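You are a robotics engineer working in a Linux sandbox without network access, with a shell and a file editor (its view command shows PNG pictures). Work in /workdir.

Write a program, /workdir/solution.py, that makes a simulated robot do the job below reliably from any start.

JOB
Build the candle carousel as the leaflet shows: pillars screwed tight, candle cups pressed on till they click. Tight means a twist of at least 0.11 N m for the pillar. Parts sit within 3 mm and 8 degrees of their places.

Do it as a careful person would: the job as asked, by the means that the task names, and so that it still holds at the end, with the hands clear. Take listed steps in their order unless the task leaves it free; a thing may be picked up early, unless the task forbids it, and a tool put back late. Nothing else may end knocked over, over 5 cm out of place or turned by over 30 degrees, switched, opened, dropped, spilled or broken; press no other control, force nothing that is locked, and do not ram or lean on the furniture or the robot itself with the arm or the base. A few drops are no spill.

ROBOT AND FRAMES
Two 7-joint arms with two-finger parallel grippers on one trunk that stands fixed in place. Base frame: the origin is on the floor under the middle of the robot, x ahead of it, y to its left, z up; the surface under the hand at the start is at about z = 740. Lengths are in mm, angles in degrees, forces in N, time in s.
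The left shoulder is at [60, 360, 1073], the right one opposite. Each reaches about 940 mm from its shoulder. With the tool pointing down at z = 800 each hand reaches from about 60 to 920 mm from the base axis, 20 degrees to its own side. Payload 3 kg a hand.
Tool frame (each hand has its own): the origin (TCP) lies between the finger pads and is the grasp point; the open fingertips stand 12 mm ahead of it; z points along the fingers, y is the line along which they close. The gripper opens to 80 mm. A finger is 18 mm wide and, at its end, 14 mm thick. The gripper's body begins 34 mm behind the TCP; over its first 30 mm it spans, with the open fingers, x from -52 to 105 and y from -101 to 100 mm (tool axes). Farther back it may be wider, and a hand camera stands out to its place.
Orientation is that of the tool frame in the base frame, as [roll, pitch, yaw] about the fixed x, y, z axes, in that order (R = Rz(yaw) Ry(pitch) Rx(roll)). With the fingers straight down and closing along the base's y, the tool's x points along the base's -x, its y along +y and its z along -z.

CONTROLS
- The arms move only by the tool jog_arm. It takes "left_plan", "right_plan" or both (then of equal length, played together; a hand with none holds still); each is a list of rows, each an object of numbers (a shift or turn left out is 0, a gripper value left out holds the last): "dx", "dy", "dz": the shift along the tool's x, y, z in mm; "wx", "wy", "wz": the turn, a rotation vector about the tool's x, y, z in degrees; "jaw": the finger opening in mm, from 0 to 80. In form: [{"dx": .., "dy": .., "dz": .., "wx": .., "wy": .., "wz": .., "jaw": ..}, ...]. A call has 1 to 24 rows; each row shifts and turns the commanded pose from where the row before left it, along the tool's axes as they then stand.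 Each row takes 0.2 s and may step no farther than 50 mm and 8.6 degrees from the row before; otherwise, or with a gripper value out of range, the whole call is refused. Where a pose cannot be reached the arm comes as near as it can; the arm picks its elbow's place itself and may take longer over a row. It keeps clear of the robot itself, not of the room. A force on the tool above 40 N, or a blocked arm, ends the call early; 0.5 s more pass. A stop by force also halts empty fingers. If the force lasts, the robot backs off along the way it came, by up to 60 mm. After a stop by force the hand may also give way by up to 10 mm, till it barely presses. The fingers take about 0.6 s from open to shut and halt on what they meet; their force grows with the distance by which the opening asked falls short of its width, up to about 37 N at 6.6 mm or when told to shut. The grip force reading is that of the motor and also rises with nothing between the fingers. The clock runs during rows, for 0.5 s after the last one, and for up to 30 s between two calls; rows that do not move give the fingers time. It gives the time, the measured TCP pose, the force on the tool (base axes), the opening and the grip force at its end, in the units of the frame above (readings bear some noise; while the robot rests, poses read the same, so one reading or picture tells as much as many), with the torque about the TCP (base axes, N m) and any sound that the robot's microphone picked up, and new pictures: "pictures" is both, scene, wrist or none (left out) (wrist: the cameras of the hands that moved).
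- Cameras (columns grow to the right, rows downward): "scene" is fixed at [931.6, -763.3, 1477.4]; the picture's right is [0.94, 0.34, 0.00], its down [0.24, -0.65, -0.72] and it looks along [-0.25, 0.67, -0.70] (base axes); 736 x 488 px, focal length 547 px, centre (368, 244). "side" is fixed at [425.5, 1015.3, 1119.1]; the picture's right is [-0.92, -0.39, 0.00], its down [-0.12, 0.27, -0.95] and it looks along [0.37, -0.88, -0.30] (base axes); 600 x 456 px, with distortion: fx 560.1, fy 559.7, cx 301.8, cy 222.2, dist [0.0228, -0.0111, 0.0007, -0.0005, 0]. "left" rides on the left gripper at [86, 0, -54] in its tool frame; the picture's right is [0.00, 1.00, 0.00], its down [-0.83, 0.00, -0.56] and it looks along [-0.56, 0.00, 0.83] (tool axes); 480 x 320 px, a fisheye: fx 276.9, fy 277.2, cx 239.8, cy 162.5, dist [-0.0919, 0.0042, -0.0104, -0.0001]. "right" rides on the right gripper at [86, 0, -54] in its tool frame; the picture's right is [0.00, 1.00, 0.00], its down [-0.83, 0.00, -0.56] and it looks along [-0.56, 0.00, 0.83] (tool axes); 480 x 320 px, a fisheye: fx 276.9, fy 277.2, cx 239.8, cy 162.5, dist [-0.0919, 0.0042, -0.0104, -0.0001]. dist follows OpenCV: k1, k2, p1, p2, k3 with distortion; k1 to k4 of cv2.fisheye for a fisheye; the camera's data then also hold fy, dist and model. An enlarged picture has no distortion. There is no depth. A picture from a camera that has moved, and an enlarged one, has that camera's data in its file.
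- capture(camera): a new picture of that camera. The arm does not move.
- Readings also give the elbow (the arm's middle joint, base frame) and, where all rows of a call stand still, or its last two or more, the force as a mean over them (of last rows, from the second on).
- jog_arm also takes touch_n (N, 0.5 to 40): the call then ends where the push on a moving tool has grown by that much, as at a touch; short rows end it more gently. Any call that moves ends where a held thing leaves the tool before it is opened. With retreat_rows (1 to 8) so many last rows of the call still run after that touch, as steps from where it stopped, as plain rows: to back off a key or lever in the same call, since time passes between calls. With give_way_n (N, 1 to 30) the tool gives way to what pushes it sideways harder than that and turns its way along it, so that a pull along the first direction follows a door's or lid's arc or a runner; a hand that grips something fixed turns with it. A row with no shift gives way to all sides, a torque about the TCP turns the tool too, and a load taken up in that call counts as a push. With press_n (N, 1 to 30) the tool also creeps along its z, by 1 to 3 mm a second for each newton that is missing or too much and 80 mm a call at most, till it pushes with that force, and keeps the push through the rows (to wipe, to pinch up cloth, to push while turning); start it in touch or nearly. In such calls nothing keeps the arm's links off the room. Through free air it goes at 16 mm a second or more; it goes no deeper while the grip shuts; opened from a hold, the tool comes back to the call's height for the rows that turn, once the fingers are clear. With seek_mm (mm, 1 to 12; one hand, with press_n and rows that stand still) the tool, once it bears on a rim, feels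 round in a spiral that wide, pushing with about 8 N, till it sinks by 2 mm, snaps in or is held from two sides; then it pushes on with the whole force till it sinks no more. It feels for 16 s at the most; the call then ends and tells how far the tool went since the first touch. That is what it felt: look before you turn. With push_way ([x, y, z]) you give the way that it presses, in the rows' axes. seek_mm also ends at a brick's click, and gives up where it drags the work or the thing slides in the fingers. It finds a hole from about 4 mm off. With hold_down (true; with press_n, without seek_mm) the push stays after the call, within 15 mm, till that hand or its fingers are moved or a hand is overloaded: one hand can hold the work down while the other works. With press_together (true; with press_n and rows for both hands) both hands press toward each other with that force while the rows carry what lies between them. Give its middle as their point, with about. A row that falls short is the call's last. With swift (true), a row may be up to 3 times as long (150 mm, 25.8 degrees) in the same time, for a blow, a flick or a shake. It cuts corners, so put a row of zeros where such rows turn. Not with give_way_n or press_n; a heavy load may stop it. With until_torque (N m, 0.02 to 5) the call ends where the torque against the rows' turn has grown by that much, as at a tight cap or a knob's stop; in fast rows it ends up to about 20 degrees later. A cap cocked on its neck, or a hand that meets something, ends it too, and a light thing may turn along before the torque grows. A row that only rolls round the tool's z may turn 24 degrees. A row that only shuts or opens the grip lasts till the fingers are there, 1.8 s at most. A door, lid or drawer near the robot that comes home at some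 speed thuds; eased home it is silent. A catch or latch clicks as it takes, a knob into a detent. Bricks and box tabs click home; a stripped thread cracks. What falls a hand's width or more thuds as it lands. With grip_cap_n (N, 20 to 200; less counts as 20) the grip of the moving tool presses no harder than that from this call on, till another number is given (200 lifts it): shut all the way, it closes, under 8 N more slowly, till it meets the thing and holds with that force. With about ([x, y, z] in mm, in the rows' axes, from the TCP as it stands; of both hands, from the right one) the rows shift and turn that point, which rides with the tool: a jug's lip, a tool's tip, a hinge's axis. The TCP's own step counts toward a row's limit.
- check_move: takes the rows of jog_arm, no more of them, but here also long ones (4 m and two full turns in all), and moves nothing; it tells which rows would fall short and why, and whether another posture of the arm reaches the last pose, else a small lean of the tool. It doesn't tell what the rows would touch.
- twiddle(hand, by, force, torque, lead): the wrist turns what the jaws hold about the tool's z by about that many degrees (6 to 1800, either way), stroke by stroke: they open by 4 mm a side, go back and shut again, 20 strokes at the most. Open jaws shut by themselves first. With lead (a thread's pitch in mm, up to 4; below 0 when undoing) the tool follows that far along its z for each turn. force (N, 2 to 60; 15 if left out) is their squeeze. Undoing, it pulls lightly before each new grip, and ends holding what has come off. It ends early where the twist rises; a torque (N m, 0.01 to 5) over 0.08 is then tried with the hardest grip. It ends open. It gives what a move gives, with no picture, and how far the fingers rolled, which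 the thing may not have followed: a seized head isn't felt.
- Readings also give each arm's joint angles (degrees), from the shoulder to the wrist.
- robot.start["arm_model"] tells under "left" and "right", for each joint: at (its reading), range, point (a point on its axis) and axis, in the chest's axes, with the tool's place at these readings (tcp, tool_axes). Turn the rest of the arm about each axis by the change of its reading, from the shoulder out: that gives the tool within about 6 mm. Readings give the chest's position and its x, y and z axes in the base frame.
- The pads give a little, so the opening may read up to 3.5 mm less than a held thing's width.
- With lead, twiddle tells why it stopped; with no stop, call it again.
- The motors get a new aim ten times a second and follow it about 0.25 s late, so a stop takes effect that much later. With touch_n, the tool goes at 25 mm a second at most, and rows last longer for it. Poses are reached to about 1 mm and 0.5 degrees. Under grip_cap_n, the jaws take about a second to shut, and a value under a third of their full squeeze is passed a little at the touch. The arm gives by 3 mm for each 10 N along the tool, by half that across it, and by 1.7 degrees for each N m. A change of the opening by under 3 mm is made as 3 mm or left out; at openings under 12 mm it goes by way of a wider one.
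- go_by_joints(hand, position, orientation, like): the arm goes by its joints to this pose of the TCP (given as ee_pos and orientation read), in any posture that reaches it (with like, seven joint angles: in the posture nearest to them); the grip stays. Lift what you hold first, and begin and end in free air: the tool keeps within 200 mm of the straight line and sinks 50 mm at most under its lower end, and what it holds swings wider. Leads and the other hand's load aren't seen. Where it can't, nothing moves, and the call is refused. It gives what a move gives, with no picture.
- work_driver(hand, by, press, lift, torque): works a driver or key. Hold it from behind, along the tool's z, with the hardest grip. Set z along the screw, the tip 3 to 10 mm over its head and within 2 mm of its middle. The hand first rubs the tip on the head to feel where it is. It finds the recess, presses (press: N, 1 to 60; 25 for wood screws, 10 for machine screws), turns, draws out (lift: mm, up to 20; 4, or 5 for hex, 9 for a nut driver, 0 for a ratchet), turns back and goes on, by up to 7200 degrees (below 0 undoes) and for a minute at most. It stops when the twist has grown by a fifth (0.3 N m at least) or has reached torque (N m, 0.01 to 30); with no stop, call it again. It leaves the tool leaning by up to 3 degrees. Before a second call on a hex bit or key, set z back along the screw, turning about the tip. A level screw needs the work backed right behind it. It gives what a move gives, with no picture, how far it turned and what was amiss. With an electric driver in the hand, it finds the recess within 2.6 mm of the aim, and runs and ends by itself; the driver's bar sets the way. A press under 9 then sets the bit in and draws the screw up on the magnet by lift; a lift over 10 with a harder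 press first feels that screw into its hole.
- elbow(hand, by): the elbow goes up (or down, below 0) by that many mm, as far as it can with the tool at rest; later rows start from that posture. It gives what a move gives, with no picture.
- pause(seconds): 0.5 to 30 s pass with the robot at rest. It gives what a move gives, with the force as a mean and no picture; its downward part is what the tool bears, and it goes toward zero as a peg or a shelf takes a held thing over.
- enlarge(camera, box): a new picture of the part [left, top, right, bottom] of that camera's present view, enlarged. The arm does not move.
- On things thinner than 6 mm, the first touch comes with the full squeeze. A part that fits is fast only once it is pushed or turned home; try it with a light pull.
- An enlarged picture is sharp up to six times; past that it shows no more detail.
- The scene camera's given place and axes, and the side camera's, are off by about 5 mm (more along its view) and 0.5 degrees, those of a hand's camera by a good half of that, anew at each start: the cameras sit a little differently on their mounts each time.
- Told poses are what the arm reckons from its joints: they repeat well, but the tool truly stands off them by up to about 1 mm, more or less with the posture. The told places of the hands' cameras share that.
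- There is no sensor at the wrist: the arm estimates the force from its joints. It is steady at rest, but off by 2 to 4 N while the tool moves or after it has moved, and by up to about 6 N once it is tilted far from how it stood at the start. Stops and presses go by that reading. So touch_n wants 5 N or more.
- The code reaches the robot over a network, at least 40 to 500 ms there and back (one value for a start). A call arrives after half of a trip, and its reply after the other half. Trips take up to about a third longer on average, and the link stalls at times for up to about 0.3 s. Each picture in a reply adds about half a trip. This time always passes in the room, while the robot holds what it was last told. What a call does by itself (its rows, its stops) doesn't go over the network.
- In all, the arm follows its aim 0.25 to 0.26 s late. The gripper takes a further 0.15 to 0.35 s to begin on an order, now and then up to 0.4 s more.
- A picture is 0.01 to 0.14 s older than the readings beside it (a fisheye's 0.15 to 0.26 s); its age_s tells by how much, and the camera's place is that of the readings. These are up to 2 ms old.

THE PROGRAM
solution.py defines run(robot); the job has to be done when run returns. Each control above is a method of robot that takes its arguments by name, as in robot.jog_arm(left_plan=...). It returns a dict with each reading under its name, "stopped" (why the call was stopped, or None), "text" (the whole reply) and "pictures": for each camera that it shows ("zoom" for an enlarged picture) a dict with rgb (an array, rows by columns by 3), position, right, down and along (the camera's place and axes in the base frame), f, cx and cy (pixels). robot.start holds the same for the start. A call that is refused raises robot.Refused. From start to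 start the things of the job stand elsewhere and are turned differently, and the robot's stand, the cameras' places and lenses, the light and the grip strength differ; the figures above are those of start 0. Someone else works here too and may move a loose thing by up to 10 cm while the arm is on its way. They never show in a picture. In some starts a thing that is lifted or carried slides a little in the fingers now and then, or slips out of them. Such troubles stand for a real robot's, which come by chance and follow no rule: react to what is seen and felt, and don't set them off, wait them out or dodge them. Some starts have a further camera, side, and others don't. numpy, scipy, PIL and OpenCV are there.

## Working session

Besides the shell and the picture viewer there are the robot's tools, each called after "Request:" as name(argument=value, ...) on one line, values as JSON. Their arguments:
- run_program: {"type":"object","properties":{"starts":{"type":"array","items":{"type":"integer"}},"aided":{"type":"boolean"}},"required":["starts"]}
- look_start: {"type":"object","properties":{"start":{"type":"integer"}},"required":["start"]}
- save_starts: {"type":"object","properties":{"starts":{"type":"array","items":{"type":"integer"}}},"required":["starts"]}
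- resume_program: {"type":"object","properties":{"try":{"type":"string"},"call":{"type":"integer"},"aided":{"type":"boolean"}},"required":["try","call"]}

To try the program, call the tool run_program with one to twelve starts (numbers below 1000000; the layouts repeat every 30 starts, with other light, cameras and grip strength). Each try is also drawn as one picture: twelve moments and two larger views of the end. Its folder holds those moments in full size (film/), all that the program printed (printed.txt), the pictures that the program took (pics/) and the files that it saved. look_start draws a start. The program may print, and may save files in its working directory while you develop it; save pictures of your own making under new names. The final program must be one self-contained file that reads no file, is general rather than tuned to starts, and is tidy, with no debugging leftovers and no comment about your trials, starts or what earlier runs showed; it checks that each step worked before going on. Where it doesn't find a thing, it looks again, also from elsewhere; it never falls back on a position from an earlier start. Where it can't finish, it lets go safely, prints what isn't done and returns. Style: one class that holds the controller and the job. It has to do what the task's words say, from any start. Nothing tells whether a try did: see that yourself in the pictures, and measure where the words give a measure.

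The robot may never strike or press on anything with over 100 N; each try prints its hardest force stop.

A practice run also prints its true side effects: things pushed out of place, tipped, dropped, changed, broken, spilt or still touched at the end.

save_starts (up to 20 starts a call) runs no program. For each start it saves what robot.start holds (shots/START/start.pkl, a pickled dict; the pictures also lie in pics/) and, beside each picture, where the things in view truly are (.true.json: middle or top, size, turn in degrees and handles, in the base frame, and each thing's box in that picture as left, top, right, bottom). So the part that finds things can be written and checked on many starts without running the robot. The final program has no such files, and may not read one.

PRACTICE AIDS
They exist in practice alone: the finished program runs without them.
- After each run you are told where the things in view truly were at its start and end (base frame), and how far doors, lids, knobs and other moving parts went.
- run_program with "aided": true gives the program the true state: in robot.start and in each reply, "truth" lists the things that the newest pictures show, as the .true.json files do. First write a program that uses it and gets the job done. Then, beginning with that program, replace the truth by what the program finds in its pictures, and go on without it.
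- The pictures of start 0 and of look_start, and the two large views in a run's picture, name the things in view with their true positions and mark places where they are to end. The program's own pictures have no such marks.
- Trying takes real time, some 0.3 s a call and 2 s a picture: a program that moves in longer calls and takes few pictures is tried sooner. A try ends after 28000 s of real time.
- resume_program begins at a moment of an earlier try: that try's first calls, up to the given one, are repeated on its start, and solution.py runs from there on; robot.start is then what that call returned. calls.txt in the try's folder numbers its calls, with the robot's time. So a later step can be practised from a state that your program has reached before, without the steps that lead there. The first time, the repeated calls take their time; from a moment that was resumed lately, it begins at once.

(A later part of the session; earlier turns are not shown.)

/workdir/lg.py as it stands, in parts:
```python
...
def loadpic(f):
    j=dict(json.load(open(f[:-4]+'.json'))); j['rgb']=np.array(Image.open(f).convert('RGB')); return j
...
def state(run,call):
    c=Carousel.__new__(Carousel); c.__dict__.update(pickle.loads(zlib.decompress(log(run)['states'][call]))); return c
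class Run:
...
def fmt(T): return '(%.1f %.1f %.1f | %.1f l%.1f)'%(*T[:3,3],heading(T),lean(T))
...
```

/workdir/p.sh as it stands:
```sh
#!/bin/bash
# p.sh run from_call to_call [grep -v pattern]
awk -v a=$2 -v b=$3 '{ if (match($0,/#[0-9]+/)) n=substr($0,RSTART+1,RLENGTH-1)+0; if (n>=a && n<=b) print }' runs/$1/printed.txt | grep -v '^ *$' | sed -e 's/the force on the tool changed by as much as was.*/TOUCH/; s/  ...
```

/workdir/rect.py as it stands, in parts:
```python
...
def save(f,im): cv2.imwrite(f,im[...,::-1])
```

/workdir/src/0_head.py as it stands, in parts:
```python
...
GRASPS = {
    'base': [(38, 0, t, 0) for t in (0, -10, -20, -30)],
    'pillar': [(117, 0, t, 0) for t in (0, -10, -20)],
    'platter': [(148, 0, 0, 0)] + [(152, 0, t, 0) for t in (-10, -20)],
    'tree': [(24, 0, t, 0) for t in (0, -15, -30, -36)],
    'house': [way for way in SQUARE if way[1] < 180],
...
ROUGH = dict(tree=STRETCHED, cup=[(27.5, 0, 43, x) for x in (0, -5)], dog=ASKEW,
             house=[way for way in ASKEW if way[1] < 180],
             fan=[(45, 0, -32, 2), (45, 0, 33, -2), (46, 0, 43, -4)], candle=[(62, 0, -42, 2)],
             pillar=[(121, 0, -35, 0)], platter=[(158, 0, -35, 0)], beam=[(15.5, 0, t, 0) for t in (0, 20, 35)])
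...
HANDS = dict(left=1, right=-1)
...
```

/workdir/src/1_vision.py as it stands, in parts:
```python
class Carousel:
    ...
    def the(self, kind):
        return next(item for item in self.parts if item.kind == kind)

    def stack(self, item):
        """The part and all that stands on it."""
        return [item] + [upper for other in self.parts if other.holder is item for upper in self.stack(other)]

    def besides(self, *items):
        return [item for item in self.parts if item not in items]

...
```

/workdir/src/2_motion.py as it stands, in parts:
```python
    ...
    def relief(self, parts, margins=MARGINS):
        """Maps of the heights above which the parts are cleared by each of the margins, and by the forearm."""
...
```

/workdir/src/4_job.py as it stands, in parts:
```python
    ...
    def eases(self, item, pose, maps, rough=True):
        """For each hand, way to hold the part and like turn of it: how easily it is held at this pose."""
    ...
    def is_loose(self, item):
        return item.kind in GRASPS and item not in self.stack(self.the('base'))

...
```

```bash
cd /workdir && W=190 ./p.sh 023_start164 335 430
```

```text
#335 t772 fit base W q0.49 (696.4 43.4 740.0 | -17.6 l0.0) d [ 1.3 -0.1 0. ] err -0.6 -0.6 0.5 yaw 0.4
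#335 t772 ===== cup cpu 123
#335 t772 PICK cup right score 14.9 az -15 tilt 30 (870.0 -160.9 740.0 | 0.0 l0.0)
#343 t795 !!!!! the cup is no longer where it was
#343 t795 ===== mishap cpu 126
Looking again, because the cup is no longer where it was.
#345 t798 ===== work cpu 126
#347 t807 glide calls 2 err [ 1.3 -0.5 1.3] [-0.3, 3.5, 12.5, 109.7, -0.8, 67.1, 12.0]
#353 t823 glide calls 2 err [0.6 0.1 1.5] [-9.7, 11.9, 19.5, 118.8, -28.4, 18.4, -147.3]
#357 t832 fit leaflet W q0.33 (961.3 48.5 740.0 | 8.1 l0.0) d [-0.3 1.8 0. ] 
#357 t832 fit base W q0.31 (696.3 45.6 740.0 | -17.3 l0.0) d [-0.1 2.2 0. ] err -0.7 1.6 0.5 yaw 0.7
#357 t832 fit fan W q0.45 (809.9 430.5 740.0 | 25.0 l0.0) d [-0.1 0.2 0. ] err -1.1 1.5 0.0 yaw -0.0
#357 t832 fit rack W q0.34 (752.2 -213.8 740.0 | -94.0 l0.0) d [0.5 0.1 0. ] 
#357 t832 fit beam W q0.30 (651.8 582.9 740.0 | 83.0 l0.0) d [-1.4 0.9 0. ] err 0.8 0.9 0.0 yaw -1.0
#357 t832 fit cup W q0.01 (870.0 -160.9 740.0 | 0.0 l0.0) d [0. 0. 0.] 
#357 t832 fit cup W q0.31 (957.2 -174.9 740.0 | -0.1 l0.0) d [ 0.2 -0.9 0. ] err -0.8 3.1 0.0
#357 t832 fit cup W q0.20 (949.9 -166.0 757.5 | 124.0 l105.0) d [-0.3 -3.7 0. ] err -0.5 0.8 -0.1
#357 t832 fit cup W q0.25 (956.0 -174.5 768.0 | 179.8 l180.0) d [-1. -0.5 0. ] err -2.0 3.5 0.0
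#357 t832 FOUND cup (957.2 -174.9 740.0 | -0.1 l0.0) seen 0.89 err -0.8 3.1 0.0
#357 t832 fit cup W q0.35 (823.8 -88.7 740.0 | 0.2 l0.0) d [ 0.5 -0.1 0. ] err -0.2 2.3 0.0
#357 t832 fit cup W q0.46 (655.7 -334.1 740.0 | -0.1 l0.0) d [ 0.1 -0. 0. ] 
#357 t832 ===== cup cpu 135
#357 t832 PICK cup right score 15.0 az -90 tilt 30 (655.7 -334.1 740.0 | -0.1 l0.0)
#361 t852 glide calls 1 err [ 0.6 -0.9 1.5] [10.6, 33.2, -2.1, 110.9, -39.9, 48.6, -51.0]
#362 t852 fit cup W q0.68 (655.9 -333.9 740.0 | -0.1 l0.0) d [0.2 0.3 0. ] 
#364 t857 glide calls 2 err [-0.7 -0.1 0.2] [10.9, 40.2, -2.8, 108.7, -41.5, 44.4, -48.0]
#367 t860 fit cup held Z q0.09 (656.5 -336.7 766.0 | -0.1 l0.0) d [ 0.8 -2. -2.7] 
#367 t860 fit cup held Z q0.37 (655.3 -342.3 770.0 | -0.1 l1.8) d [-1.2 -5.6 4. ] 
#367 t860 fit cup held Z q0.49 (655.2 -341.9 769.8 | -0.1 l1.1) d [-0.1 0.4 -0.2] 
#367 t860 HELD cup (655.2 -341.9 769.8 | -0.1 l1.1) d [-0.4 -7.2 1.1] 
#367 t860 opening 21.2 26.3 joints [10.5, 36.4, -2.3, 110.1, -40.5, 46.5, -49.8]
#369 t867 glide calls 2 err [-1.3 0. 1. ] [39.0, 60.2, 11.0, 62.3, -42.5, 66.3, -67.7]
#370 t867 fit base W q0.39 (696.6 46.5 740.0 | -17.3 l0.0) d [0.3 0.9 0. ] err -0.4 2.5 0.5 yaw 0.7
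#371 t867 fit cup held Z q0.48 (654.7 124.2 804.2 | 42.7 l0.2) d [0.6 0.6 0.3] 
#371 t867 fit cup held Z q0.50 (654.7 124.1 804.1 | 42.7 l0.3) d [ 0. -0. -0.2] 
#371 t867 fit cup held Z q0.49 (654.7 124.1 804.1 | 42.7 l0.3) d [ 0. -0. 0.] 
#371 t867 HELD cup (654.7 124.2 804.2 | 42.7 l0.2) d [0.6 0.6 0.3] 
#372 t871 glide calls 1 err [-0.8 -0.5 1.4] [39.7, 61.7, 10.9, 61.3, -42.6, 66.0, -66.9]
#373 t871 fit cup held Z q0.53 (649.0 130.3 791.1 | 42.7 l0.2) d [-0.5 0.4 -0.3] 
#373 t871 HELD cup (649.0 130.3 791.1 | 42.7 l0.2) d [-0.5 0.4 -0.3] 
#373 t871 fit base Z F q0.63 (696.5 46.7 740.0 | -17.3 l0.0) d [-0.1 0.2 0. ] err -0.5 2.7 0.5 yaw 0.7
#375 t874 glide calls 2 err [ 0.2 0.7 -0.1] [39.5, 64.6, 10.5, 58.9, -42.6, 65.6, -67.7]
 #377 right {'touch_n': 6} [651.2, 129.0, 788.9] F [-2.3, 0.9, 0.1] Mz -0.1 w 21.2 row 8: TOUCH
#377 t878 touch 2.2 off [-0. 0.6] [0.3 0.1] az -47
 #378 right {'press_n': 6} [651.3, 129.0, 788.6] F [-6.4, 0.9, 6.5] Mz -0.08 w 21.2
#378 t879 PROUD cup 6 [1.9 0.4 0.2]
 #379 right {'press_n': 26} [652.4, 130.4, 787.2] F [-8.1, -5.0, 25.2] Mz -0.03 w 21.2 ['heard: snap']
#379 t881 PROUD cup 26 [0.5 1.7 1.6]
#382 t887 glide calls 2 err [ 0.2 -0.4 0.3] [39.3, 60.3, 10.7, 60.9, -41.8, 67.1, -68.3]
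#383 t887 fit base W q0.41 (697.6 48.0 740.0 | -17.5 l0.0) d [1. 1.5 0. ] err -1.4 3.0 0.5 yaw 0.5
#383 t887 ===== cup cpu 141
#383 t887 PICK cup right score 12.8 az 165 tilt -10 (823.8 -88.7 740.0 | 0.2 l0.0)
#386 t899 glide calls 2 err [1.2 0.8 0.5] [21.4, 64.7, -1.6, 55.3, -5.3, 51.8, 38.3]
#387 t899 fit cup W q0.52 (824.6 -90.2 740.0 | 0.2 l0.0) d [ 0.8 -1.5 0. ] err 0.6 0.8 0.0
 #390 right {} [825.5, -89.5, 797.1] F [-4.1, 0.8, -3.3] Mz -0.02 w 0.0 row 6: the held thing left the tool; the commanded pose is now the measured one ['stopped in row 6 (right hand): the h
#390 t906 !!!!! the right hand was stopped on its way: stopped in row 6: the held thing left the tool; the commanded pose is now the measured one
#390 t906 ===== mishap cpu 143
Looking again, because the right hand was stopped on its way: stopped in row 6: the held thing left the tool; the commanded pose is now the measured one.
#393 t910 ===== work cpu 144
#404 t941 fit leaflet W q0.35 (959.9 55.0 740.0 | 8.3 l0.0) d [-1.4 6.6 0. ] 
#404 t941 fit base W q0.22 (698.6 47.8 740.0 | -18.0 l0.0) d [ 0.9 -0.3 0. ] err -0.4 2.8 0.5 yaw 0.0
#404 t941 fit fan W q0.50 (810.0 430.6 740.0 | 25.1 l0.0) d [0.1 0.1 0. ] err -1.0 1.6 0.0 yaw 0.1
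#404 t941 fit rack W q0.37 (751.7 -213.4 740.0 | -94.2 l0.0) d [-0.5 0.4 0. ] 
#404 t941 fit beam W q0.38 (653.2 581.8 740.0 | 84.2 l0.0) d [ 1.4 -1.1 0. ] err 2.2 -0.2 0.0 yaw 0.2
#404 t941 fit cup W q0.32 (956.8 -174.0 740.0 | -0.1 l0.0) d [-0.4 0.9 0. ] err -1.2 4.0 0.0
#404 t941 fit cup W q0.03 (824.6 -90.2 740.0 | 0.2 l0.0) d [0. 0. 0.] 
#404 t941 fit cup W q0.19 (812.9 -121.2 740.0 | -0.0 l0.0) d [-0.1 1.8 0. ] err 1.9 6.8 0.0
#404 t941 fit cup W q0.16 (805.6 -127.2 757.5 | -135.4 l105.0) d [2.1 5.3 0. ] err 4.2 10.3 -0.1
#404 t941 fit cup W q0.19 (809.0 -125.2 768.0 | -179.9 l180.0) d [-4. -2.2 0. ] err -2.0 2.8 0.0
#404 t941 FOUND cup (812.9 -121.2 740.0 | -0.0 l0.0) seen 0.80 err 1.9 6.8 -0.0
#404 t941 ===== cup cpu 152
#404 t941 PICK cup right score 14.7 az 180 tilt -10 (812.9 -121.2 740.0 | -0.0 l0.0)
#409 t962 fit cup W q0.09 (809.5 -126.1 740.0 | -0.0 l0.0) d [-3.4 -4.9 0. ] err -1.5 1.9 -0.0
#409 t962 !!!!! the cup is not where it was
#409 t962 ===== mishap cpu 154
Looking again, because the cup is not where it was.
#411 t965 ===== work cpu 154
#423 t999 fit leaflet W q0.35 (961.6 47.3 740.0 | 8.2 l0.0) d [ 1.7 -7.7 0. ] 
#423 t999 fit base W q0.28 (697.9 47.0 740.0 | -17.3 l0.0) d [-0.7 -0.8 0. ] err -1.1 2.0 0.5 yaw 0.7
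#423 t999 fit fan W q0.50 (810.2 430.8 740.0 | 25.1 l0.0) d [0.2 0.2 0. ] err -0.8 1.8 0.0 yaw 0.1
#423 t999 fit rack W q0.34 (752.0 -213.3 740.0 | -94.1 l0.0) d [0.4 0.1 0. ] 
#423 t999 fit beam W q0.43 (650.5 582.9 740.0 | 83.9 l0.0) d [-2.7 1.1 0. ] err -0.5 0.9 0.0 yaw -0.1
#423 t999 fit cup W q0.34 (956.7 -174.5 740.0 | -0.2 l0.0) d [-0.1 -0.5 0. ] err -1.3 3.5 0.0
#423 t999 fit cup W q0.20 (811.9 -122.7 740.0 | -0.2 l0.0) d [2.4 3.5 0. ] err 0.9 5.3 -0.0
#423 t999 fit cup W q0.20 (812.3 -122.6 740.0 | -0.1 l0.0) d [2.3 0.4 0. ] err 1.3 5.4 0.0
#423 t999 fit cup W q0.15 (805.8 -126.7 757.5 | -137.3 l105.0) d [5.3 5.8 0. ] err 4.7 10.5 -0.1
#423 t999 fit cup W q0.13 (809.3 -131.2 768.0 | -180.0 l180.0) d [-0.7 -5.2 0. ] err -1.7 -3.2 0.0
#423 t999 FOUND cup (811.9 -122.7 740.0 | -0.2 l0.0) seen 0.87 err 0.9 5.3 -0.0
#423 t999 ===== cup cpu 164
#423 t999 PICK cup right score 14.4 az 180 tilt -10 (811.9 -122.7 740.0 | -0.2 l0.0)
#428 t1020 fit cup W q0.11 (807.3 -124.5 740.0 | -0.2 l0.0) d [-4.6 -1.8 0. ] err -3.7 3.5 -0.0
#428 t1020 !!!!! the cup is not where it was
#428 t1020 ===== mishap cpu 166
Looking again, because the cup is not where it was.
#430 t1024 ===== work cpu 166
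```

```bash
cd /workdir && cat dev.py; cat > v1.py <<'E'
from lg import *
R=Run('023_start164')
for c in (409,428,447,467): print(c,R.file.get(c))
ims=[cv2.resize(loadpic(R.file[c])['rgb'],None,fx=1.5,fy=1.5) for c in (387,409,428,447)]
im=np.vstack([np.hstack(ims[:2]),np.hstack(ims[2:])]); Image.fromarray((255*(im/255.)**.7).astype(np.uint8)).save('/tmp/a.png')
e=R.L[-1]
for t in e['truth']: print(t)
E
python3 v1.py
```

```text
import pickle,glob,numpy as np,cv2,time
exec(''.join(open(f).read() for f in sorted(glob.glob('/workdir/src/[0-8]_*.py'))))
part=new_part
from rect import tile,save
C=Carousel.__new__(Carousel)
KS=(30,31,32,34,37,42,44,49,51,54,55,56)
def load(k): return pickle.load(open(f'/workdir/runs/012_start{k}/data.pkl','rb'))
def T44(pR):
    T=np.eye(4);T[:3,3]=pR[0];T[:3,:3]=pR[1];return T
def draw(view,parts,screens=(),sc=1,gamma=.7,crop=False):
    im=(255*(view.rgb/255.)**gamma).astype(np.uint8); im=cv2.resize(im,None,fx=sc,fy=sc,interpolation=cv2.INTER_CUBIC)
    P,n=C.outline(view,parts,screens); uv=(C.project(view,P)+.5)*sc-.5
    for u,v in uv: im[int(round(v)),int(round(u))]=(0,255,255)
    if crop and len(uv):
        a=np.maximum(uv.min(0)-15,0).astype(int);b=(uv.max(0)+15).astype(int); im=im[a[1]:b[1],a[0]:b[0]]
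    return im
KIND={'carousel base':'base','carousel platter':'platter','dog figure':'dog','doghouse figure':'house','fir tree figure':'tree','crossbeam':'beam','fan wheel':'fan','red candle':'candle','pillar':'pillar','candle cup':'cup'}
def tpart(t):
    p=shift(t['centre'][0],t['centre'][1],t['foot_top_z'][0])@turn(z=t['yaw']); k=KIND[t['name']]
    return part(k,p@shift(-2) if k=='dog' else p)
from scipy.spatial import cKDTree
def refine(kind,build,par,items,sig=None,iters=6,first=True):
    """items: list of dict(parts,views,spread,frame,screens); joint GN over shape parameters"""
    names=list(par); x0=np.array([par[n] for n in names],float); x=x0.copy(); sg=np.array([(sig or {}).get(n,1.) for n in names])
    def setp(x): SOLIDS[kind]=build(SimpleNamespace(**dict(zip(names,x)))); shape.cache_clear()
    for it in items: it['o']=[p.pose for p in it['parts']]; it.setdefault('screens',()); it.setdefault('frame',it['parts'][0].pose)
    for k in range(iters):
        setp(x); Q=[]
        for it in items:
            for p,o in zip(it['parts'],it['o']): p.pose=o
            it['q']=C.fit(it['parts'],it['views'],it['spread'],it['screens'],it['frame']); Q.append(it['q'])
            it['tr']=C.traces(it['views'],it['parts'],it['screens'],it['frame'],np.array(it['spread'],float),None); it['J']=[[] for _ in it['tr']]
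        for j in range(len(x)):
            y=x.copy(); y[j]+=.1; setp(y)
            for it in items:
                for (v,px,n,f),J in zip(it['tr'],it['J']):
                    P2,n2=C.outline(v,it['parts'],it['screens']); p2=C.project(v,P2)
                    e=lambda p,n:np.c_[p,15*(n[:,0]**2-n[:,1]**2),30*n.prod(1)]
                    d,i=cKDTree(e(p2,n2)).query(e(px,n)); m=n+n2[i]*np.sign((n*n2[i]).sum(1))[:,None]; m/=np.linalg.norm(m,axis=1)[:,None]
                    dd=((p2[i]-px)*m).sum(1); J.append(np.where((d<6)&(np.abs(dd)>.01),dd,0)*10)
        A=np.diag(1/sg**2); b=(x0-x)/sg**2; w0=[4,3,2,1.5][min(k,3)] if first else 1.5
        for it in items:
            n_=len(x); M=np.zeros((n_+6,n_+6)); M[n_:,n_:]=4*np.eye(6); r=np.zeros(n_+6)
            D=np.linalg.inv(it['frame'])@it['parts'][0].pose@np.linalg.inv(it['o'][0])@it['frame']
            it['step']=np.r_[D[:3,3],Rotation.from_matrix(D[:3,:3]).as_rotvec(degrees=True)]
            r[n_:]=-4*it['step']/np.maximum(it['spread'],1e-6)*(np.array(it['spread'])>0)
            for (v,px,n,f),J in zip(it['tr'],it['J']):
                g,c=C.nearest_edges(v,px,n,w0); w=.3*c/(1+(g/w0)**2)**2
                R=np.c_[np.array(J).T,np.einsum('ni,nij->nj',n,f)]; M+=(R.T*w)@R; r+=(R.T*w)@g
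            K=M[:n_,n_:]@np.linalg.inv(M[n_:,n_:]); A+=M[:n_,:n_]-K@M[n_:,:n_]; b+=r[:n_]-K@r[n_:]
        x+=np.clip(np.linalg.solve(A,b),-1,1)
    setp(x); print(kind,'q',np.round([np.min(Q),np.mean(Q)],2),{n:round(float(v),2) for n,v in zip(names,x)})
    return dict(zip(names,x))
def calib(pics,T,w=80):
    V=[C.make_view(p) for p in pics]; H=C.hand_parts(T,w); o=H[0].pose; F=V[0].camera
    q=C.fit(H[:2],V,(6,6,11,0,0,.6),H[2:],F); return np.linalg.inv(F)@o@np.linalg.inv(H[0].pose)@F,q
def sview(s,cal): return C.make_view(s['pic'],cal,C.hand_parts(T44(s['pose']),s['opening']))

_s=pickle.load(open('/workdir/shots/0/start.pkl','rb')); C.arms=_s['arm_model']; C.chest=shift(*_s['chest position']); C.table=740
409 /workdir/runs/023_start164/pics/460_right.png
428 /workdir/runs/023_start164/pics/480_right.png
447 /workdir/runs/023_start164/pics/500_right.png
467 /workdir/runs/023_start164/pics/521_right.png
{'name': 'carousel base', 'centre': [699.0, 45.0, 761.0], 'size': [220.0, 220.0, 43.0], 'yaw': 162.0, 'tilt': 0, 'foot_top_z': [740.0, 783.0]}
{'name': 'carousel platter', 'centre': [699.0, 46.0, 849.0], 'size': [100.0, 100.0, 170.0], 'yaw': -14.0, 'tilt': 0, 'foot_top_z': [764.0, 934.0]}
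{'name': 'dog figure', 'centre': [693.0, 12.0, 793.0], 'size': [26.0, 22.0, 47.0], 'yaw': -15.0, 'tilt': 0, 'foot_top_z': [770.0, 817.0]}
{'name': 'doghouse figure', 'centre': [731.0, 55.0, 792.0], 'size': [26.0, 22.0, 44.0], 'yaw': -13.0, 'tilt': 0, 'foot_top_z': [770.0, 814.0]}
{'name': 'fir tree figure', 'centre': [675.0, 69.0, 796.0], 'size': [24.0, 24.0, 52.0], 'yaw': -16.0, 'tilt': 0, 'foot_top_z': [770.0, 822.0]}
{'name': 'crossbeam', 'centre': [651.0, 582.0, 746.0], 'size': [170.0, 22.0, 12.0], 'yaw': -96.0, 'tilt': 0, 'foot_top_z': [740.0, 752.0]}
{'name': 'fan wheel', 'centre': [811.0, 429.0, 765.0], 'size': [170.0, 170.0, 50.0], 'yaw': 70.0, 'tilt': 0, 'foot_top_z': [740.0, 790.0]}
{'name': 'red candle', 'centre': [760.0, -104.0, 786.0], 'size': [13.0, 13.0, 76.0], 'yaw': -94.0, 'tilt': 0, 'foot_top_z': [748.0, 824.0]}
{'name': 'red candle', 'centre': [757.0, -146.0, 786.0], 'size': [13.0, 13.0, 76.0], 'yaw': -94.0, 'tilt': 0, 'foot_top_z': [748.0, 824.0]}
{'name': 'red candle', 'centre': [754.0, -188.0, 786.0], 'size': [13.0, 13.0, 76.0], 'yaw': -94.0, 'tilt': 0, 'foot_top_z': [748.0, 824.0]}
{'name': 'red candle', 'centre': [751.0, -230.0, 786.0], 'size': [13.0, 13.0, 76.0], 'yaw': -94.0, 'tilt': 0, 'foot_top_z': [748.0, 824.0]}
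{'name': 'pillar', 'centre': [765.0, 24.0, 832.0], 'size': [22.0, 22.0, 143.0], 'yaw': 2.0, 'tilt': 0, 'foot_top_z': [760.0, 903.0]}
{'name': 'pillar', 'centre': [632.0, 67.0, 832.0], 'size': [22.0, 22.0, 143.0], 'yaw': 42.0, 'tilt': 0, 'foot_top_z': [760.0, 903.0]}
{'name': 'candle cup', 'centre': [777.0, 85.0, 774.0], 'size': [30.0, 30.0, 28.0], 'yaw': 157.0, 'tilt': 0, 'foot_top_z': [760.0, 788.0]}
{'name': 'candle cup', 'centre': [811.0, -128.0, 754.0], 'size': [30.0, 30.0, 28.0], 'yaw': -177.0, 'tilt': 104, 'foot_top_z': [730.0, 777.0]}
{'name': 'candle cup', 'centre': [958.0, -178.0, 754.0], 'size': [30.0, 30.0, 28.0], 'yaw': -53.0, 'tilt': 0, 'foot_top_z': [740.0, 768.0]}
```

View /tmp/a.png

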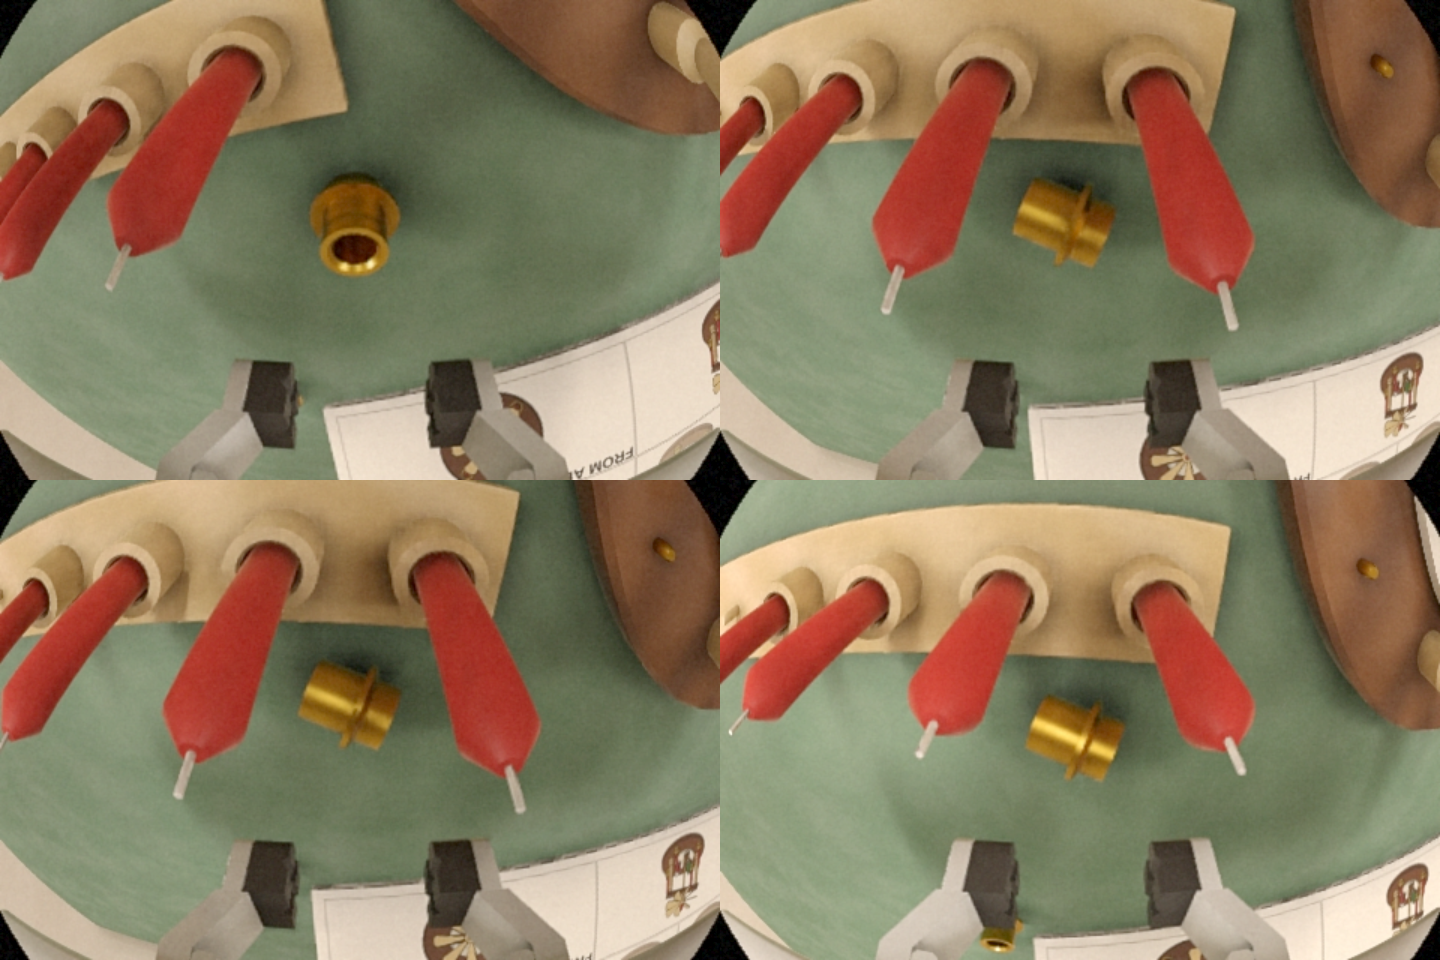

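```bash
cd /workdir && W=170 ./p.sh 023_start171 356 404 'fit \|glide'; echo; W=170 ./p.sh 023_start171 404 417; echo ---159; W=170 ./p.sh 023_start159 0 52 'glide\|fit [blrfcdt]'; grep -h "40 N\|force above\|blocked" runs/023_start159/printed.txt runs/023_start160/printed.txt | cut -c1-200
```

```text
#356 t828 ===== cup cpu 134
#356 t828 PICK cup right score 13.1 az 15 tilt 15 (850.3 -109.2 740.0 | -0.0 l0.0)
#365 t852 HELD cup (848.1 -111.1 769.8 | -0.0 l0.0) d [-0. -1.1 0.1] err -1.9 -1.1 -0.2
#365 t852 opening 20.9 38.0 joints [-3.2, 74.7, 39.8, 54.3, -49.9, 49.0, -158.8]
#368 t860 HELD cup (658.6 -220.6 765.2 | -135.0 l0.1) d [-1.3 -1. -0.2] err -0.4 0.4 0.2
#370 t866 touch -0.4 off [-1.4 -1.6] [ 0.4 -0.1] az -120
#370 t866 release cup (660.4 -219.1 740.0 | -134.7 l0.0)
#372 t869 PICK cup right score 14.3 az -90 tilt -20 (660.4 -219.1 740.0 | -134.7 l0.0)
#379 t884 HELD cup (658.0 -217.2 769.2 | -134.7 l0.0) d [-1.4 2.1 0.1] err -1.0 1.8 0.2
#379 t884 opening 21.3 37.8 joints [-33.5, 47.7, 43.2, 113.5, -21.1, 29.8, -72.8]
#383 t891 HELD cup (712.6 -21.5 824.5 | -73.3 l0.1) d [-1. 1.3 -0.1] err -3.4 1.5 -0.5
#385 t896 HELD cup (711.4 -23.2 790.2 | -73.3 l0.1) d [-0.3 -0.3 0.3] err -3.6 0.9 0.2
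 #387 right {'touch_n': 6} [716.1, -23.2, 794.8] F [-0.7, -0.6, 3.5] Mz 0.17 w 21.3 row 3: TOUCH
#387 t900 touch 7.9 off [-0. -0.9] [ 0.9 -0. ] az -28
 #388 right {'press_n': 6} [716.1, -23.3, 794.8] F [-1.3, -0.6, 5.9] Mz 0.17 w 21.3
#388 t902 PROUD cup 6 [ 7.9 0.9 -0.1]
#391 t903 HELD cup (710.8 -21.8 788.0 | -73.3 l0.1) d [ 0.1 0. -0.5] err -4.2 1.2 -0.0
#393 t907 HELD cup (711.2 -22.9 789.0 | -72.8 l0.1) d [ 0.1 -0. 0.4] err -3.8 1.1 0.0
 #396 right {'touch_n': 6} [714.2, -22.3, 788.5] F [-1.6, 2.1, 2.1] Mz 0.19 w 21.3 row 6: TOUCH
#396 t912 touch 1.4 off [ 0. -0.2] [0.1 0.2] az -28
 #397 right {'press_n': 6} [714.3, -22.3, 788.4] F [-3.0, 2.4, 6.2] Mz 0.19 w 21.3
#397 t914 PROUD cup 6 [1.3 0.2 0.3]
 #398 right {'press_n': 26} [714.7, -22.3, 786.9] F [-9.4, -0.4, 26.0] Mz 0.12 w 21.3 ['heard: snap']
#398 t916 PROUD cup 26 [-0.2 0.7 0.3]
#402 t922 ===== cup cpu 147
#402 t922 !!!!! no way was found to bring the cup to its place
#402 t922 ===== mishap cpu 150
Looking again, because no way was found to bring the cup to its place.
#404 t929 ===== work cpu 151

#404 t929 ===== work cpu 151
#417 t963 fit leaflet W q0.43 (978.9 74.8 740.0 | -16.5 l0.0) d [ 0.2 -0.8 0. ] 
#417 t963 fit base W q0.27 (649.3 37.5 740.0 | 2.5 l0.0) d [1. 0. 0.] err -0.7 -0.5 0.5 yaw 0.5
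#417 t963 fit fan W q0.39 (830.6 406.6 740.0 | 39.5 l0.0) d [-0.6 0.3 0. ] err 0.6 -1.4 0.0 yaw 0.5
#417 t963 fit rack W q0.33 (775.3 -172.3 740.0 | -86.3 l0.0) d [0.8 1.3 0. ] 
#417 t963 fit beam W q0.21 (683.0 593.1 740.0 | 18.0 l0.0) d [ 0.4 -0.9 0. ] err -1.0 -1.9 0.0 yaw 0.0
#417 t963 fit cup W q0.24 (870.1 -1.7 740.0 | 0.3 l0.0) d [-0.2 0.3 0. ] err -0.9 -0.7 0.0
#417 t963 ===== cup cpu 158
#417 t963 !!!!! no way was found to bring the cup to its place
#417 t963 ===== mishap cpu 161
Looking again, because no way was found to bring the cup to its place.
#417 t963 ===== work cpu 161
---159
#0 t0 ===== work cpu 1
#16 t32 FOUND leaflet (984.1 -63.0 740.0 | 9.1 l0.0) seen 0.69 
#17 t32 STUDS (709.2 -7.7 740.0 | -91.2 l0.0) err 1.2 0.3 0.5 yaw -0.2
#17 t32 FOUND base (709.2 -7.7 740.0 | -91.2 l0.0) seen 0.93 err 1.2 0.3 0.5 yaw -0.2
#17 t32 fit platter W q0.00 (-1000.0 0.0 0.0 | 0.0 l0.0) d [0. 0. 0.] 
#17 t32 fit platter W q0.39 (767.3 181.3 740.0 | -1.6 l0.0) d [-0.7 -1.7 0. ] err 0.3 0.3 0.0 yaw 0.4
#18 t32 fit platter Z q0.47 (766.8 180.9 740.0 | -1.7 l0.0) d [-0.5 -0.4 0. ] err -0.2 -0.1 0.0 yaw 0.3
#18 t32 fit platter Z q0.47 (766.7 180.9 740.0 | -1.5 l0.0) d [-0. 0. 0.] err -0.3 -0.1 0.0 yaw 0.5
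#18 t32 FOUND platter (766.7 180.9 740.0 | -1.5 l0.0) seen 0.89 err -0.3 -0.1 0.0 yaw 0.5
#19 t32 FOUND fan (896.9 426.9 740.0 | 38.9 l0.0) seen 0.81 err -1.1 0.9 0.0 yaw -0.1
#19 t32 FOUND rack (792.8 -296.5 740.0 | -91.6 l0.0) seen 0.67 
#19 t32 FOUND beam (627.5 371.7 740.0 | 108.1 l0.0) seen 0.75 err 0.5 -0.3 0.0 yaw 0.1
#19 t32 FOUND cup (717.7 -187.3 740.0 | 0.1 l0.0) seen 0.88 
#19 t32 FOUND cup (616.3 -389.2 740.0 | -0.2 l0.0) seen 0.84 err 1.3 0.8 0.0
#19 t32 FOUND cup (569.0 -218.1 740.0 | 0.0 l0.0) seen 0.83 err 2.0 0.9 0.0
#19 t32 FOUND cup (624.6 -166.4 740.0 | -0.1 l0.0) seen 0.80 err 1.6 -0.4 0.0
#19 t32 FOUND tree (886.0 -288.0 740.0 | -0.1 l0.0) seen 0.68 err 3.0 -0.0 0.0
#19 t32 fit house W q0.00 (-1000.0 0.0 0.0 | 0.0 l0.0) d [0. 0. 0.] 
#19 t32 fit house W q0.14 (638.7 -281.1 740.0 | 60.6 l0.0) d [2.7 6.9 0. ] err 4.7 8.9 -0.5 yaw 71.6
#19 t32 !!!!! the house is not to be seen
#19 t32 ===== mishap cpu 22
Looking again, because the house is not to be seen.
#19 t32 ===== work cpu 22
#31 t88 fit platter W q0.38 (767.5 181.1 740.0 | -2.0 l0.0) d [0.8 0.2 0. ] err 0.5 0.1 0.0 yaw 0.0
#31 t88 fit house W q0.00 (-1000.0 0.0 0.0 | -0.0 l0.0) d [0. 0. 0.] 
#31 t88 fit house W q0.17 (636.2 -291.4 740.0 | 61.1 l0.0) d [ 0.2 -0.4 0. ] err 2.2 -1.4 -0.5 yaw 72.1
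#31 t88 fit house W q0.10 (780.1 -175.3 751.2 | -26.6 l87.0) d [ 6.7 -6. 0. ] 
#31 t88 fit house W q0.15 (954.1 138.1 751.3 | 75.3 l91.0) d [2.8 0.5 0. ] 
#31 t88 fit house W q0.07 (788.8 -165.8 751.2 | 121.2 l87.0) d [ 7.5 -1.4 0. ] 
#31 t88 fit house W q0.11 (777.0 -167.5 751.3 | -134.5 l91.0) d [0.2 3.3 0. ] 
#32 t88 fit house Z q0.54 (635.5 -290.1 740.0 | 168.6 l0.0) d [-0.6 1.4 0. ] err 1.5 -0.1 -0.5 yaw -0.4
#32 t88 fit house Z q0.52 (635.5 -290.1 740.0 | 169.3 l0.0) d [-0. -0.1 0. ] err 1.5 -0.1 -0.5 yaw 0.3
#32 t88 FOUND house (635.5 -290.1 740.0 | 169.3 l0.0) seen 0.38 err 1.5 -0.1 -0.5 yaw 0.3
#33 t88 FOUND dog (563.8 126.6 740.0 | 150.0 l0.0) seen 0.62 err -0.9 -1.4 0.5 yaw -2.0
#33 t88 ===== base cpu 46
#33 t88 PICK base left score 19.3 az 149 tilt 0 (709.1 -7.8 740.0 | 88.5 l0.0)
#39 t127 !!!!! the platter is no longer where it was
#39 t127 ===== mishap cpu 48
Looking again, because the platter is no longer where it was.
#41 t131 ===== work cpu 48
#51 t164 fit platter W q0.07 (773.1 187.6 740.0 | 5.1 l0.0) d [5.6 6.5 0. ] 
#51 t164 fit platter W q0.40 (832.8 190.1 740.0 | 0.5 l0.0) d [-1.2 -1.9 0. ] err 0.8 1.1 0.0 yaw 0.5
#51 t164 fit platter W q0.06 (803.6 195.6 789.9 | -46.7 l105.0) d [ -6.8 -14.1 0. ] 
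#52 t164 fit platter Z q0.58 (832.4 189.6 740.0 | 0.1 l0.0) d [-0.4 -0.5 0. ] err 0.4 0.6 -0.0 yaw 0.1
#52 t164 fit platter Z q0.58 (832.4 189.5 740.0 | 0.1 l0.0) d [ 0. -0. 0.] err 0.4 0.5 -0.0 yaw 0.1
#52 t164 FOUND platter (832.4 189.5 740.0 | 0.1 l0.0) seen 0.87 err 0.4 0.5 -0.0 yaw 0.1
#52 t164 fit house W q0.45 (635.1 -290.2 740.0 | 169.5 l0.0) d [-0.4 -0. 0. ] err 1.1 -0.2 -0.5 yaw 0.5
#52 t164 ===== base cpu 60
#52 t164 PICK base left score 19.3 az 148 tilt 0 (709.0 -8.1 740.0 | 88.4 l0.0)
   #369 right {'press_n': 26} [736.7, -93.4, 785.7] F [-0.9, 2.6, 2.0] Mz 0.28 w 21.4 row 10 (right hand): the force on the tool passed its limit at 40 N (the readings are from after th ['heard: snap'
   #362 right {'press_n': 26} [612.7, -114.3, 785.8] F [-0.1, 0.1, -0.1] Mz -0.16 w 20.7 row 6 (right hand): the force on the tool passed its limit at 40 N (the readings are from after the ['heard: sn
```

View /workdir/runs/023_start171/film.png

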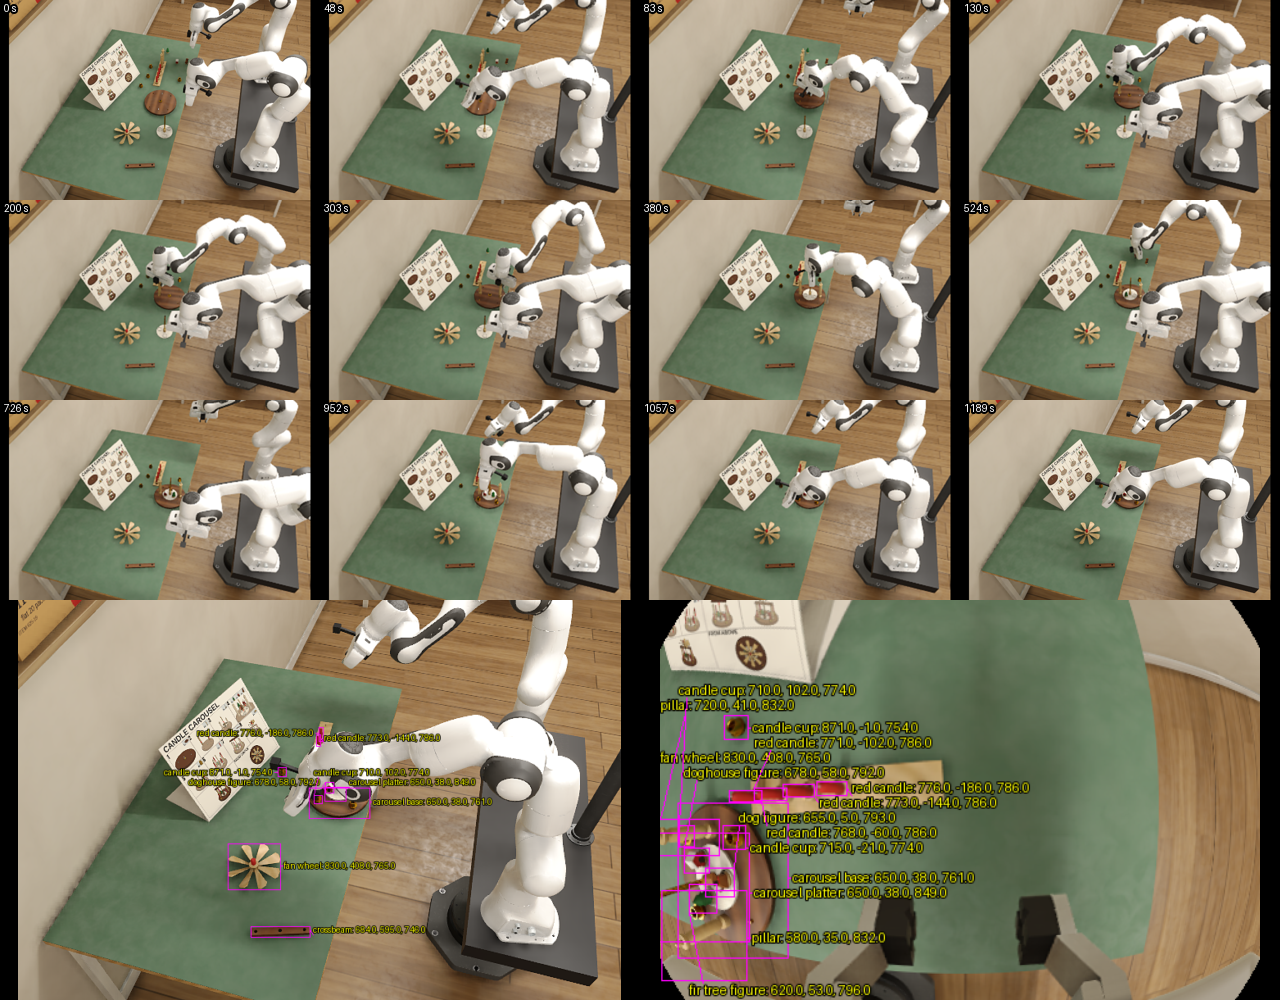

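```bash
cd /workdir && cat > v2.py <<'E'
from lg import *
import sys
c=state(sys.argv[1],int(sys.argv[2])); kind=sys.argv[3]
for p in c.parts: print(p.kind,fmt(p.pose),p.holder and p.holder.kind,end='; ')
item=[p for p in c.parts if p.kind==kind and c.is_loose(p)][0]
ways=GRASPS[kind]+ROUGH.get(kind,[])
def show(name,parts):
    e=c.eases(item,item.pose,c.relief(parts),True)
    print('\n',name,[(list(HANDS)[h][0],ways[w][2],np.flatnonzero(e[h,w])*15,round(e[h,w].max(),1)) for h in range(2) for w in range(len(ways)) if e[h,w].any()])
show('all',c.besides(item))
show('none',[])
show('leaflet only',[c.the('leaflet')])
show('no leaflet',c.besides(item,c.the('leaflet')))
show('no candles',[p for p in c.besides(item) if p.kind!='candle'])
show('no base',c.besides(item,*c.stack(c.the('base'))))
E
python3 v2.py 023_start171 417 cup; python3 v2.py 023_start169 151 tree; cat fake.py; W=170 ./p.sh 023_start169 138 250 'fit \|glide\|HELD'
```

```text
leaflet (978.9 74.8 740.0 | -16.5 l0.0) None; base (649.3 37.5 740.0 | 2.5 l0.0) None; platter (649.3 37.5 764.0 | 4.8 l0.0) base; fan (830.6 406.6 740.0 | 39.5 l0.0) None; rack (775.3 -172.3 740.0 | -86.3 l0.0) None; beam (683.0 593.1 740.0 | 18.0 l0.0) None; cup (870.1 -1.7 740.0 | 0.3 l0.0) None; cup (714.2 -22.0 760.0 | -72.5 l0.0) base; cup (584.4 96.9 760.0 | -57.5 l0.0) base; cup (708.7 102.4 760.0 | 2.5 l0.0) base; tree (618.6 51.9 770.0 | -85.2 l0.0) platter; house (677.2 56.9 770.0 | -175.2 l0.0) platter; dog (652.2 3.6 770.0 | 4.8 l0.0) platter; pillar (719.3 40.6 760.0 | -87.5 l0.0) base; pillar (579.4 34.4 760.0 | -57.5 l0.0) base; candle (768.1 -60.5 748.0 | -86.3 l0.0) rack; candle (770.8 -102.4 748.0 | -86.3 l0.0) rack; candle (773.5 -144.3 748.0 | -86.3 l0.0) rack; candle (776.2 -186.2 748.0 | -86.3 l0.0) rack; 
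 all []

 none [('l', 43, array([330, 345]), np.float64(3.9)), ('l', 43, array([  0, 330, 345]), np.float64(4.6)), ('r', 43, array([15, 30]), np.float64(4.5)), ('r', 43, array([ 0, 15]), np.float64(4.3))]

 leaflet only [('l', 43, array([330, 345]), np.float64(3.9)), ('l', 43, array([  0, 330, 345]), np.float64(4.6)), ('r', 43, array([15, 30]), np.float64(4.5)), ('r', 43, array([ 0, 15]), np.float64(4.3))]

 no leaflet []

 no candles []

 no base []
leaflet (982.3 187.0 740.0 | -11.9 l0.0) None; base (651.7 -11.1 740.0 | 10.7 l0.0) None; platter (651.7 -11.1 764.0 | -49.1 l0.0) base; fan (815.7 339.3 740.0 | -2.2 l0.0) None; rack (736.7 -236.4 740.0 | -92.4 l0.0) None; beam (764.9 556.0 740.0 | 167.5 l0.0) None; cup (818.1 -190.9 740.0 | -0.1 l0.0) None; cup (569.8 -264.6 740.0 | -0.1 l0.0) None; cup (667.7 -151.1 740.0 | 0.3 l0.0) None; cup (595.3 170.0 740.0 | 0.2 l0.0) None; tree (957.4 -376.6 740.0 | 0.1 l0.0) None; house (900.2 -312.3 740.0 | 74.8 l0.0) None; dog (886.3 112.6 740.0 | 6.0 l0.0) None; pillar (720.5 1.8 760.0 | -79.3 l0.0) base; pillar (582.9 -24.1 760.0 | -64.3 l0.0) base; candle (741.5 -124.5 748.0 | -92.4 l0.0) rack; candle (739.7 -166.4 748.0 | -92.4 l0.0) rack; candle (737.9 -208.4 748.0 | -92.4 l0.0) rack; candle (736.1 -250.3 748.0 | -92.4 l0.0) rack; 
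 all []

 none []

 leaflet only []

 no leaflet []

 no candles []

 no base []
from dev import *
import dev,sys,traceback
from lay import truth
class Fake(Carousel):
    def __init__(s,k):
        st=pickle.load(open(f'/workdir/shots/{k}/start.pkl','rb')); super().__init__(SimpleNamespace(start=st)); s.out=[]; s.k=k
        T=[tpart(t) for t in truth(k)]; c=np.array([p.pose[:2,3] for p in T if p.kind=='candle']).mean(0); p_=np.array([p.pose[:2,3] for p in T if p.kind=='pillar']).mean(0)
        a=np.degrees(np.arctan2(*(p_-c)[::-1])); rack=part('rack',shift(*c,740)@turn(z=a)@shift(49))
        for p in T:
            if p.kind in('candle','pillar'): p.holder=rack
        b=[p for p in T if p.kind=='base'][0].pose
        s.parts=[part('leaflet',shift(min(b[0,3]+205,1000),b[1,3]-20,740)),rack]+T
        s.inland=np.zeros((EXTENT[1]//2,EXTENT[0]//2),np.uint8); s.inland[47:,40:-40]=1; s.inland=cv2.distanceTransform(s.inland,cv2.DIST_L2,5)*3
        s.site=b; sp=list(s.free_spots(part('cup',shift(600,-500,740)),['right'])); s.parts.append(part('cup',sp[0])); s.site=None
    def survey(s): pass
    def jog(s,hand,rows,**o):
        T=s.aims[hand]; s.reading[hand+'_ee_pos']=T[:3,3]; s.reading[hand+'_orientation']=Rotation.from_matrix(T[:3,:3]).as_euler('xyz',degrees=True)
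        j,sp=s.postures(hand,T[None]); s.reading[hand+'_joint angles']=j[0]
        if sp[0]<-3: s.out.append('!reach%s%d'%(np.round(T[:3,3]),sp[0]))
        if s.held and hand==s.active: s.put_at(s.held,T@np.linalg.inv(s.grasp))
    def move(s,hand,poses,*a,**k):
        if len(poses)>5:
            sp=s.postures(hand,np.array(poses))[1]
            if sp.min()<-8: s.out.append('!path%d@%s'%(sp.min(),np.round(poses[sp.argmin()][:3,3])))
        return super().move(hand,poses,*a,**k)
    def jaws(s,hand,w,**o): s.reading[hand+'_opening']=w or s.w; return w or s.w
    def glance(s,h): return None
    def close_view(s,*a): return None
    def locate(s,item,*a,**k): return 1,item.pose
    def wide_view(s,h): return None
    def seen(s,*a): return 1
    def touch_down(s,goal): s.move(s.active,[goal@s.grasp]); return 0
    def screw(s,p,n): p.fast=True
    def foot_tint(s,v): return 0
    def spot_studs(s,b,*a): return b.pose
    def sight_ring(s,g,v): return g
    def is_seated(s,g): return True
    def press(s,*a,**k): pass
    def pick(s,item,plan,rise=30):
        s.w=WIDTHS[item.kind]-1; t=item.pose@plan.grasp; s.out.append('%s:%s%.0f/%.0f'%(item.kind[:3],plan.hand[0],np.degrees(np.arcsin(t[2,0])),plan.score)); super().pick(item,plan,rise)
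    def set_down(s,p,a): s.out[-1]+='*'; super().set_down(p,a)
if __name__=='__main__':
  for k in map(int,sys.argv[1:]):
    t0=time.time(); f=Fake(k)
    try: f.work()
    except RuntimeError as e: f.out.append('FAIL '+str(e))
    print(k,'site',np.round(f.site[:2,3]),round(heading(f.site)),' '.join(o for o in f.out if '*' in o or '!' in o or 'FAIL' in o or float(o.split('/')[1])<11),round(time.time()-t0),flush=True)
#138 t359 ===== tree cpu 51
#138 t359 PICK platter left score 19.4 az 131 tilt -0 (651.6 -11.4 764.0 | 10.7 l0.0)
#144 t375 opening 7.4 40.8 joints [26.6, 36.4, 6.8, 90.0, -5.0, 54.2, -13.9]
#145 t380 release platter (651.6 -11.4 764.0 | -49.3 l0.0)
#149 t385 !!!!! no way was found to bring the tree to its place
#149 t385 ===== mishap cpu 62
Looking again, because no way was found to bring the tree to its place.
#151 t391 ===== work cpu 62
#163 t425 ===== tree cpu 68
#163 t425 !!!!! no way was found to bring the tree to its place
#163 t425 ===== mishap cpu 73
Looking again, because no way was found to bring the tree to its place.
#163 t425 ===== work cpu 73
#175 t477 ===== tree cpu 81
#175 t477 PICK house right score 16.6 az 165 tilt -30 (899.5 -311.6 740.0 | 75.1 l0.0)
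#186 t516 opening 25.0 40.9 joints [23.3, 70.5, -28.5, 65.0, 28.0, 22.4, 10.5]
 #191 right {'touch_n': 6} [614.2, -516.5, 766.1] F [0.7, -1.7, 0.8] Mz 0.12 w 25.0 row 8: TOUCH
#191 t530 touch 0.0 off [0.6 1.1] [0.2 0.2] az -60
#191 t530 release house (615.2 -515.8 740.0 | -150.2 l0.0)
#194 t534 PICK candle right score 19.2 az -123 tilt 0 (736.4 -253.8 748.0 | -92.8 l0.0)
#201 t552 opening 12.1 40.8 joints [14.8, 41.2, -6.8, 94.5, 6.7, 44.8, -52.2]
 #205 right {'touch_n': 6} [591.4, -353.8, 796.3] F [0.0, -1.3, -0.1] Mz 0.27 w 12.1 row 8: TOUCH
#205 t563 touch -1.5 off [-0.4 0.2] [0.7 0.5] az -135
#205 t563 release candle (594.7 -350.5 740.0 | -104.9 l0.0)
#207 t567 PICK tree right score 5.6 az 0 tilt 43 (953.7 -376.0 740.0 | 0.1 l0.0)
#216 t585 opening 21.4 41.3 joints [-9.4, 81.4, 15.1, 44.8, -27.7, 12.6, -168.4]
 #221 right {'touch_n': 6} [561.1, -195.8, 765.6] F [-0.3, 0.7, 0.5] Mz 0.12 w 21.4 row 7: TOUCH
#221 t599 touch 0.3 off [-0.6 0.7] [-0.2 0.3] az -75
#221 t599 release tree (563.8 -200.7 740.0 | -75.1 l0.0)
#223 t602 PICK tree left score 13.4 az 180 tilt -30 (563.8 -200.7 740.0 | -75.1 l0.0)
#234 t630 opening 21.8 40.5 joints [41.9, 53.0, 10.5, 84.4, -58.7, 35.6, 93.8]
#240 t646 tint -1.08
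#240 t646 RING moved [-0.7 0.1 -1.1] foot moved [-0.5 0. -0.1]
 #243 left {'touch_n': 6} [647.6, 19.6, 796.8] F [3.6, -1.7, -2.0] Mz -0.16 w 21.8 row 6: TOUCH
#243 t652 touch 3.3 off [0.1 0.3] [1.4 0. ] az 100
 #244 left {'press_n': 6} [647.3, 19.7, 793.5] F [1.3, -0.9, 7.5] Mz -0.13 w 21.8
#244 t654 PROUD tree 6 [0. 1.2 0.1]
#245 t654 tint -0.45
#249 t659 ===== house cpu 107
```

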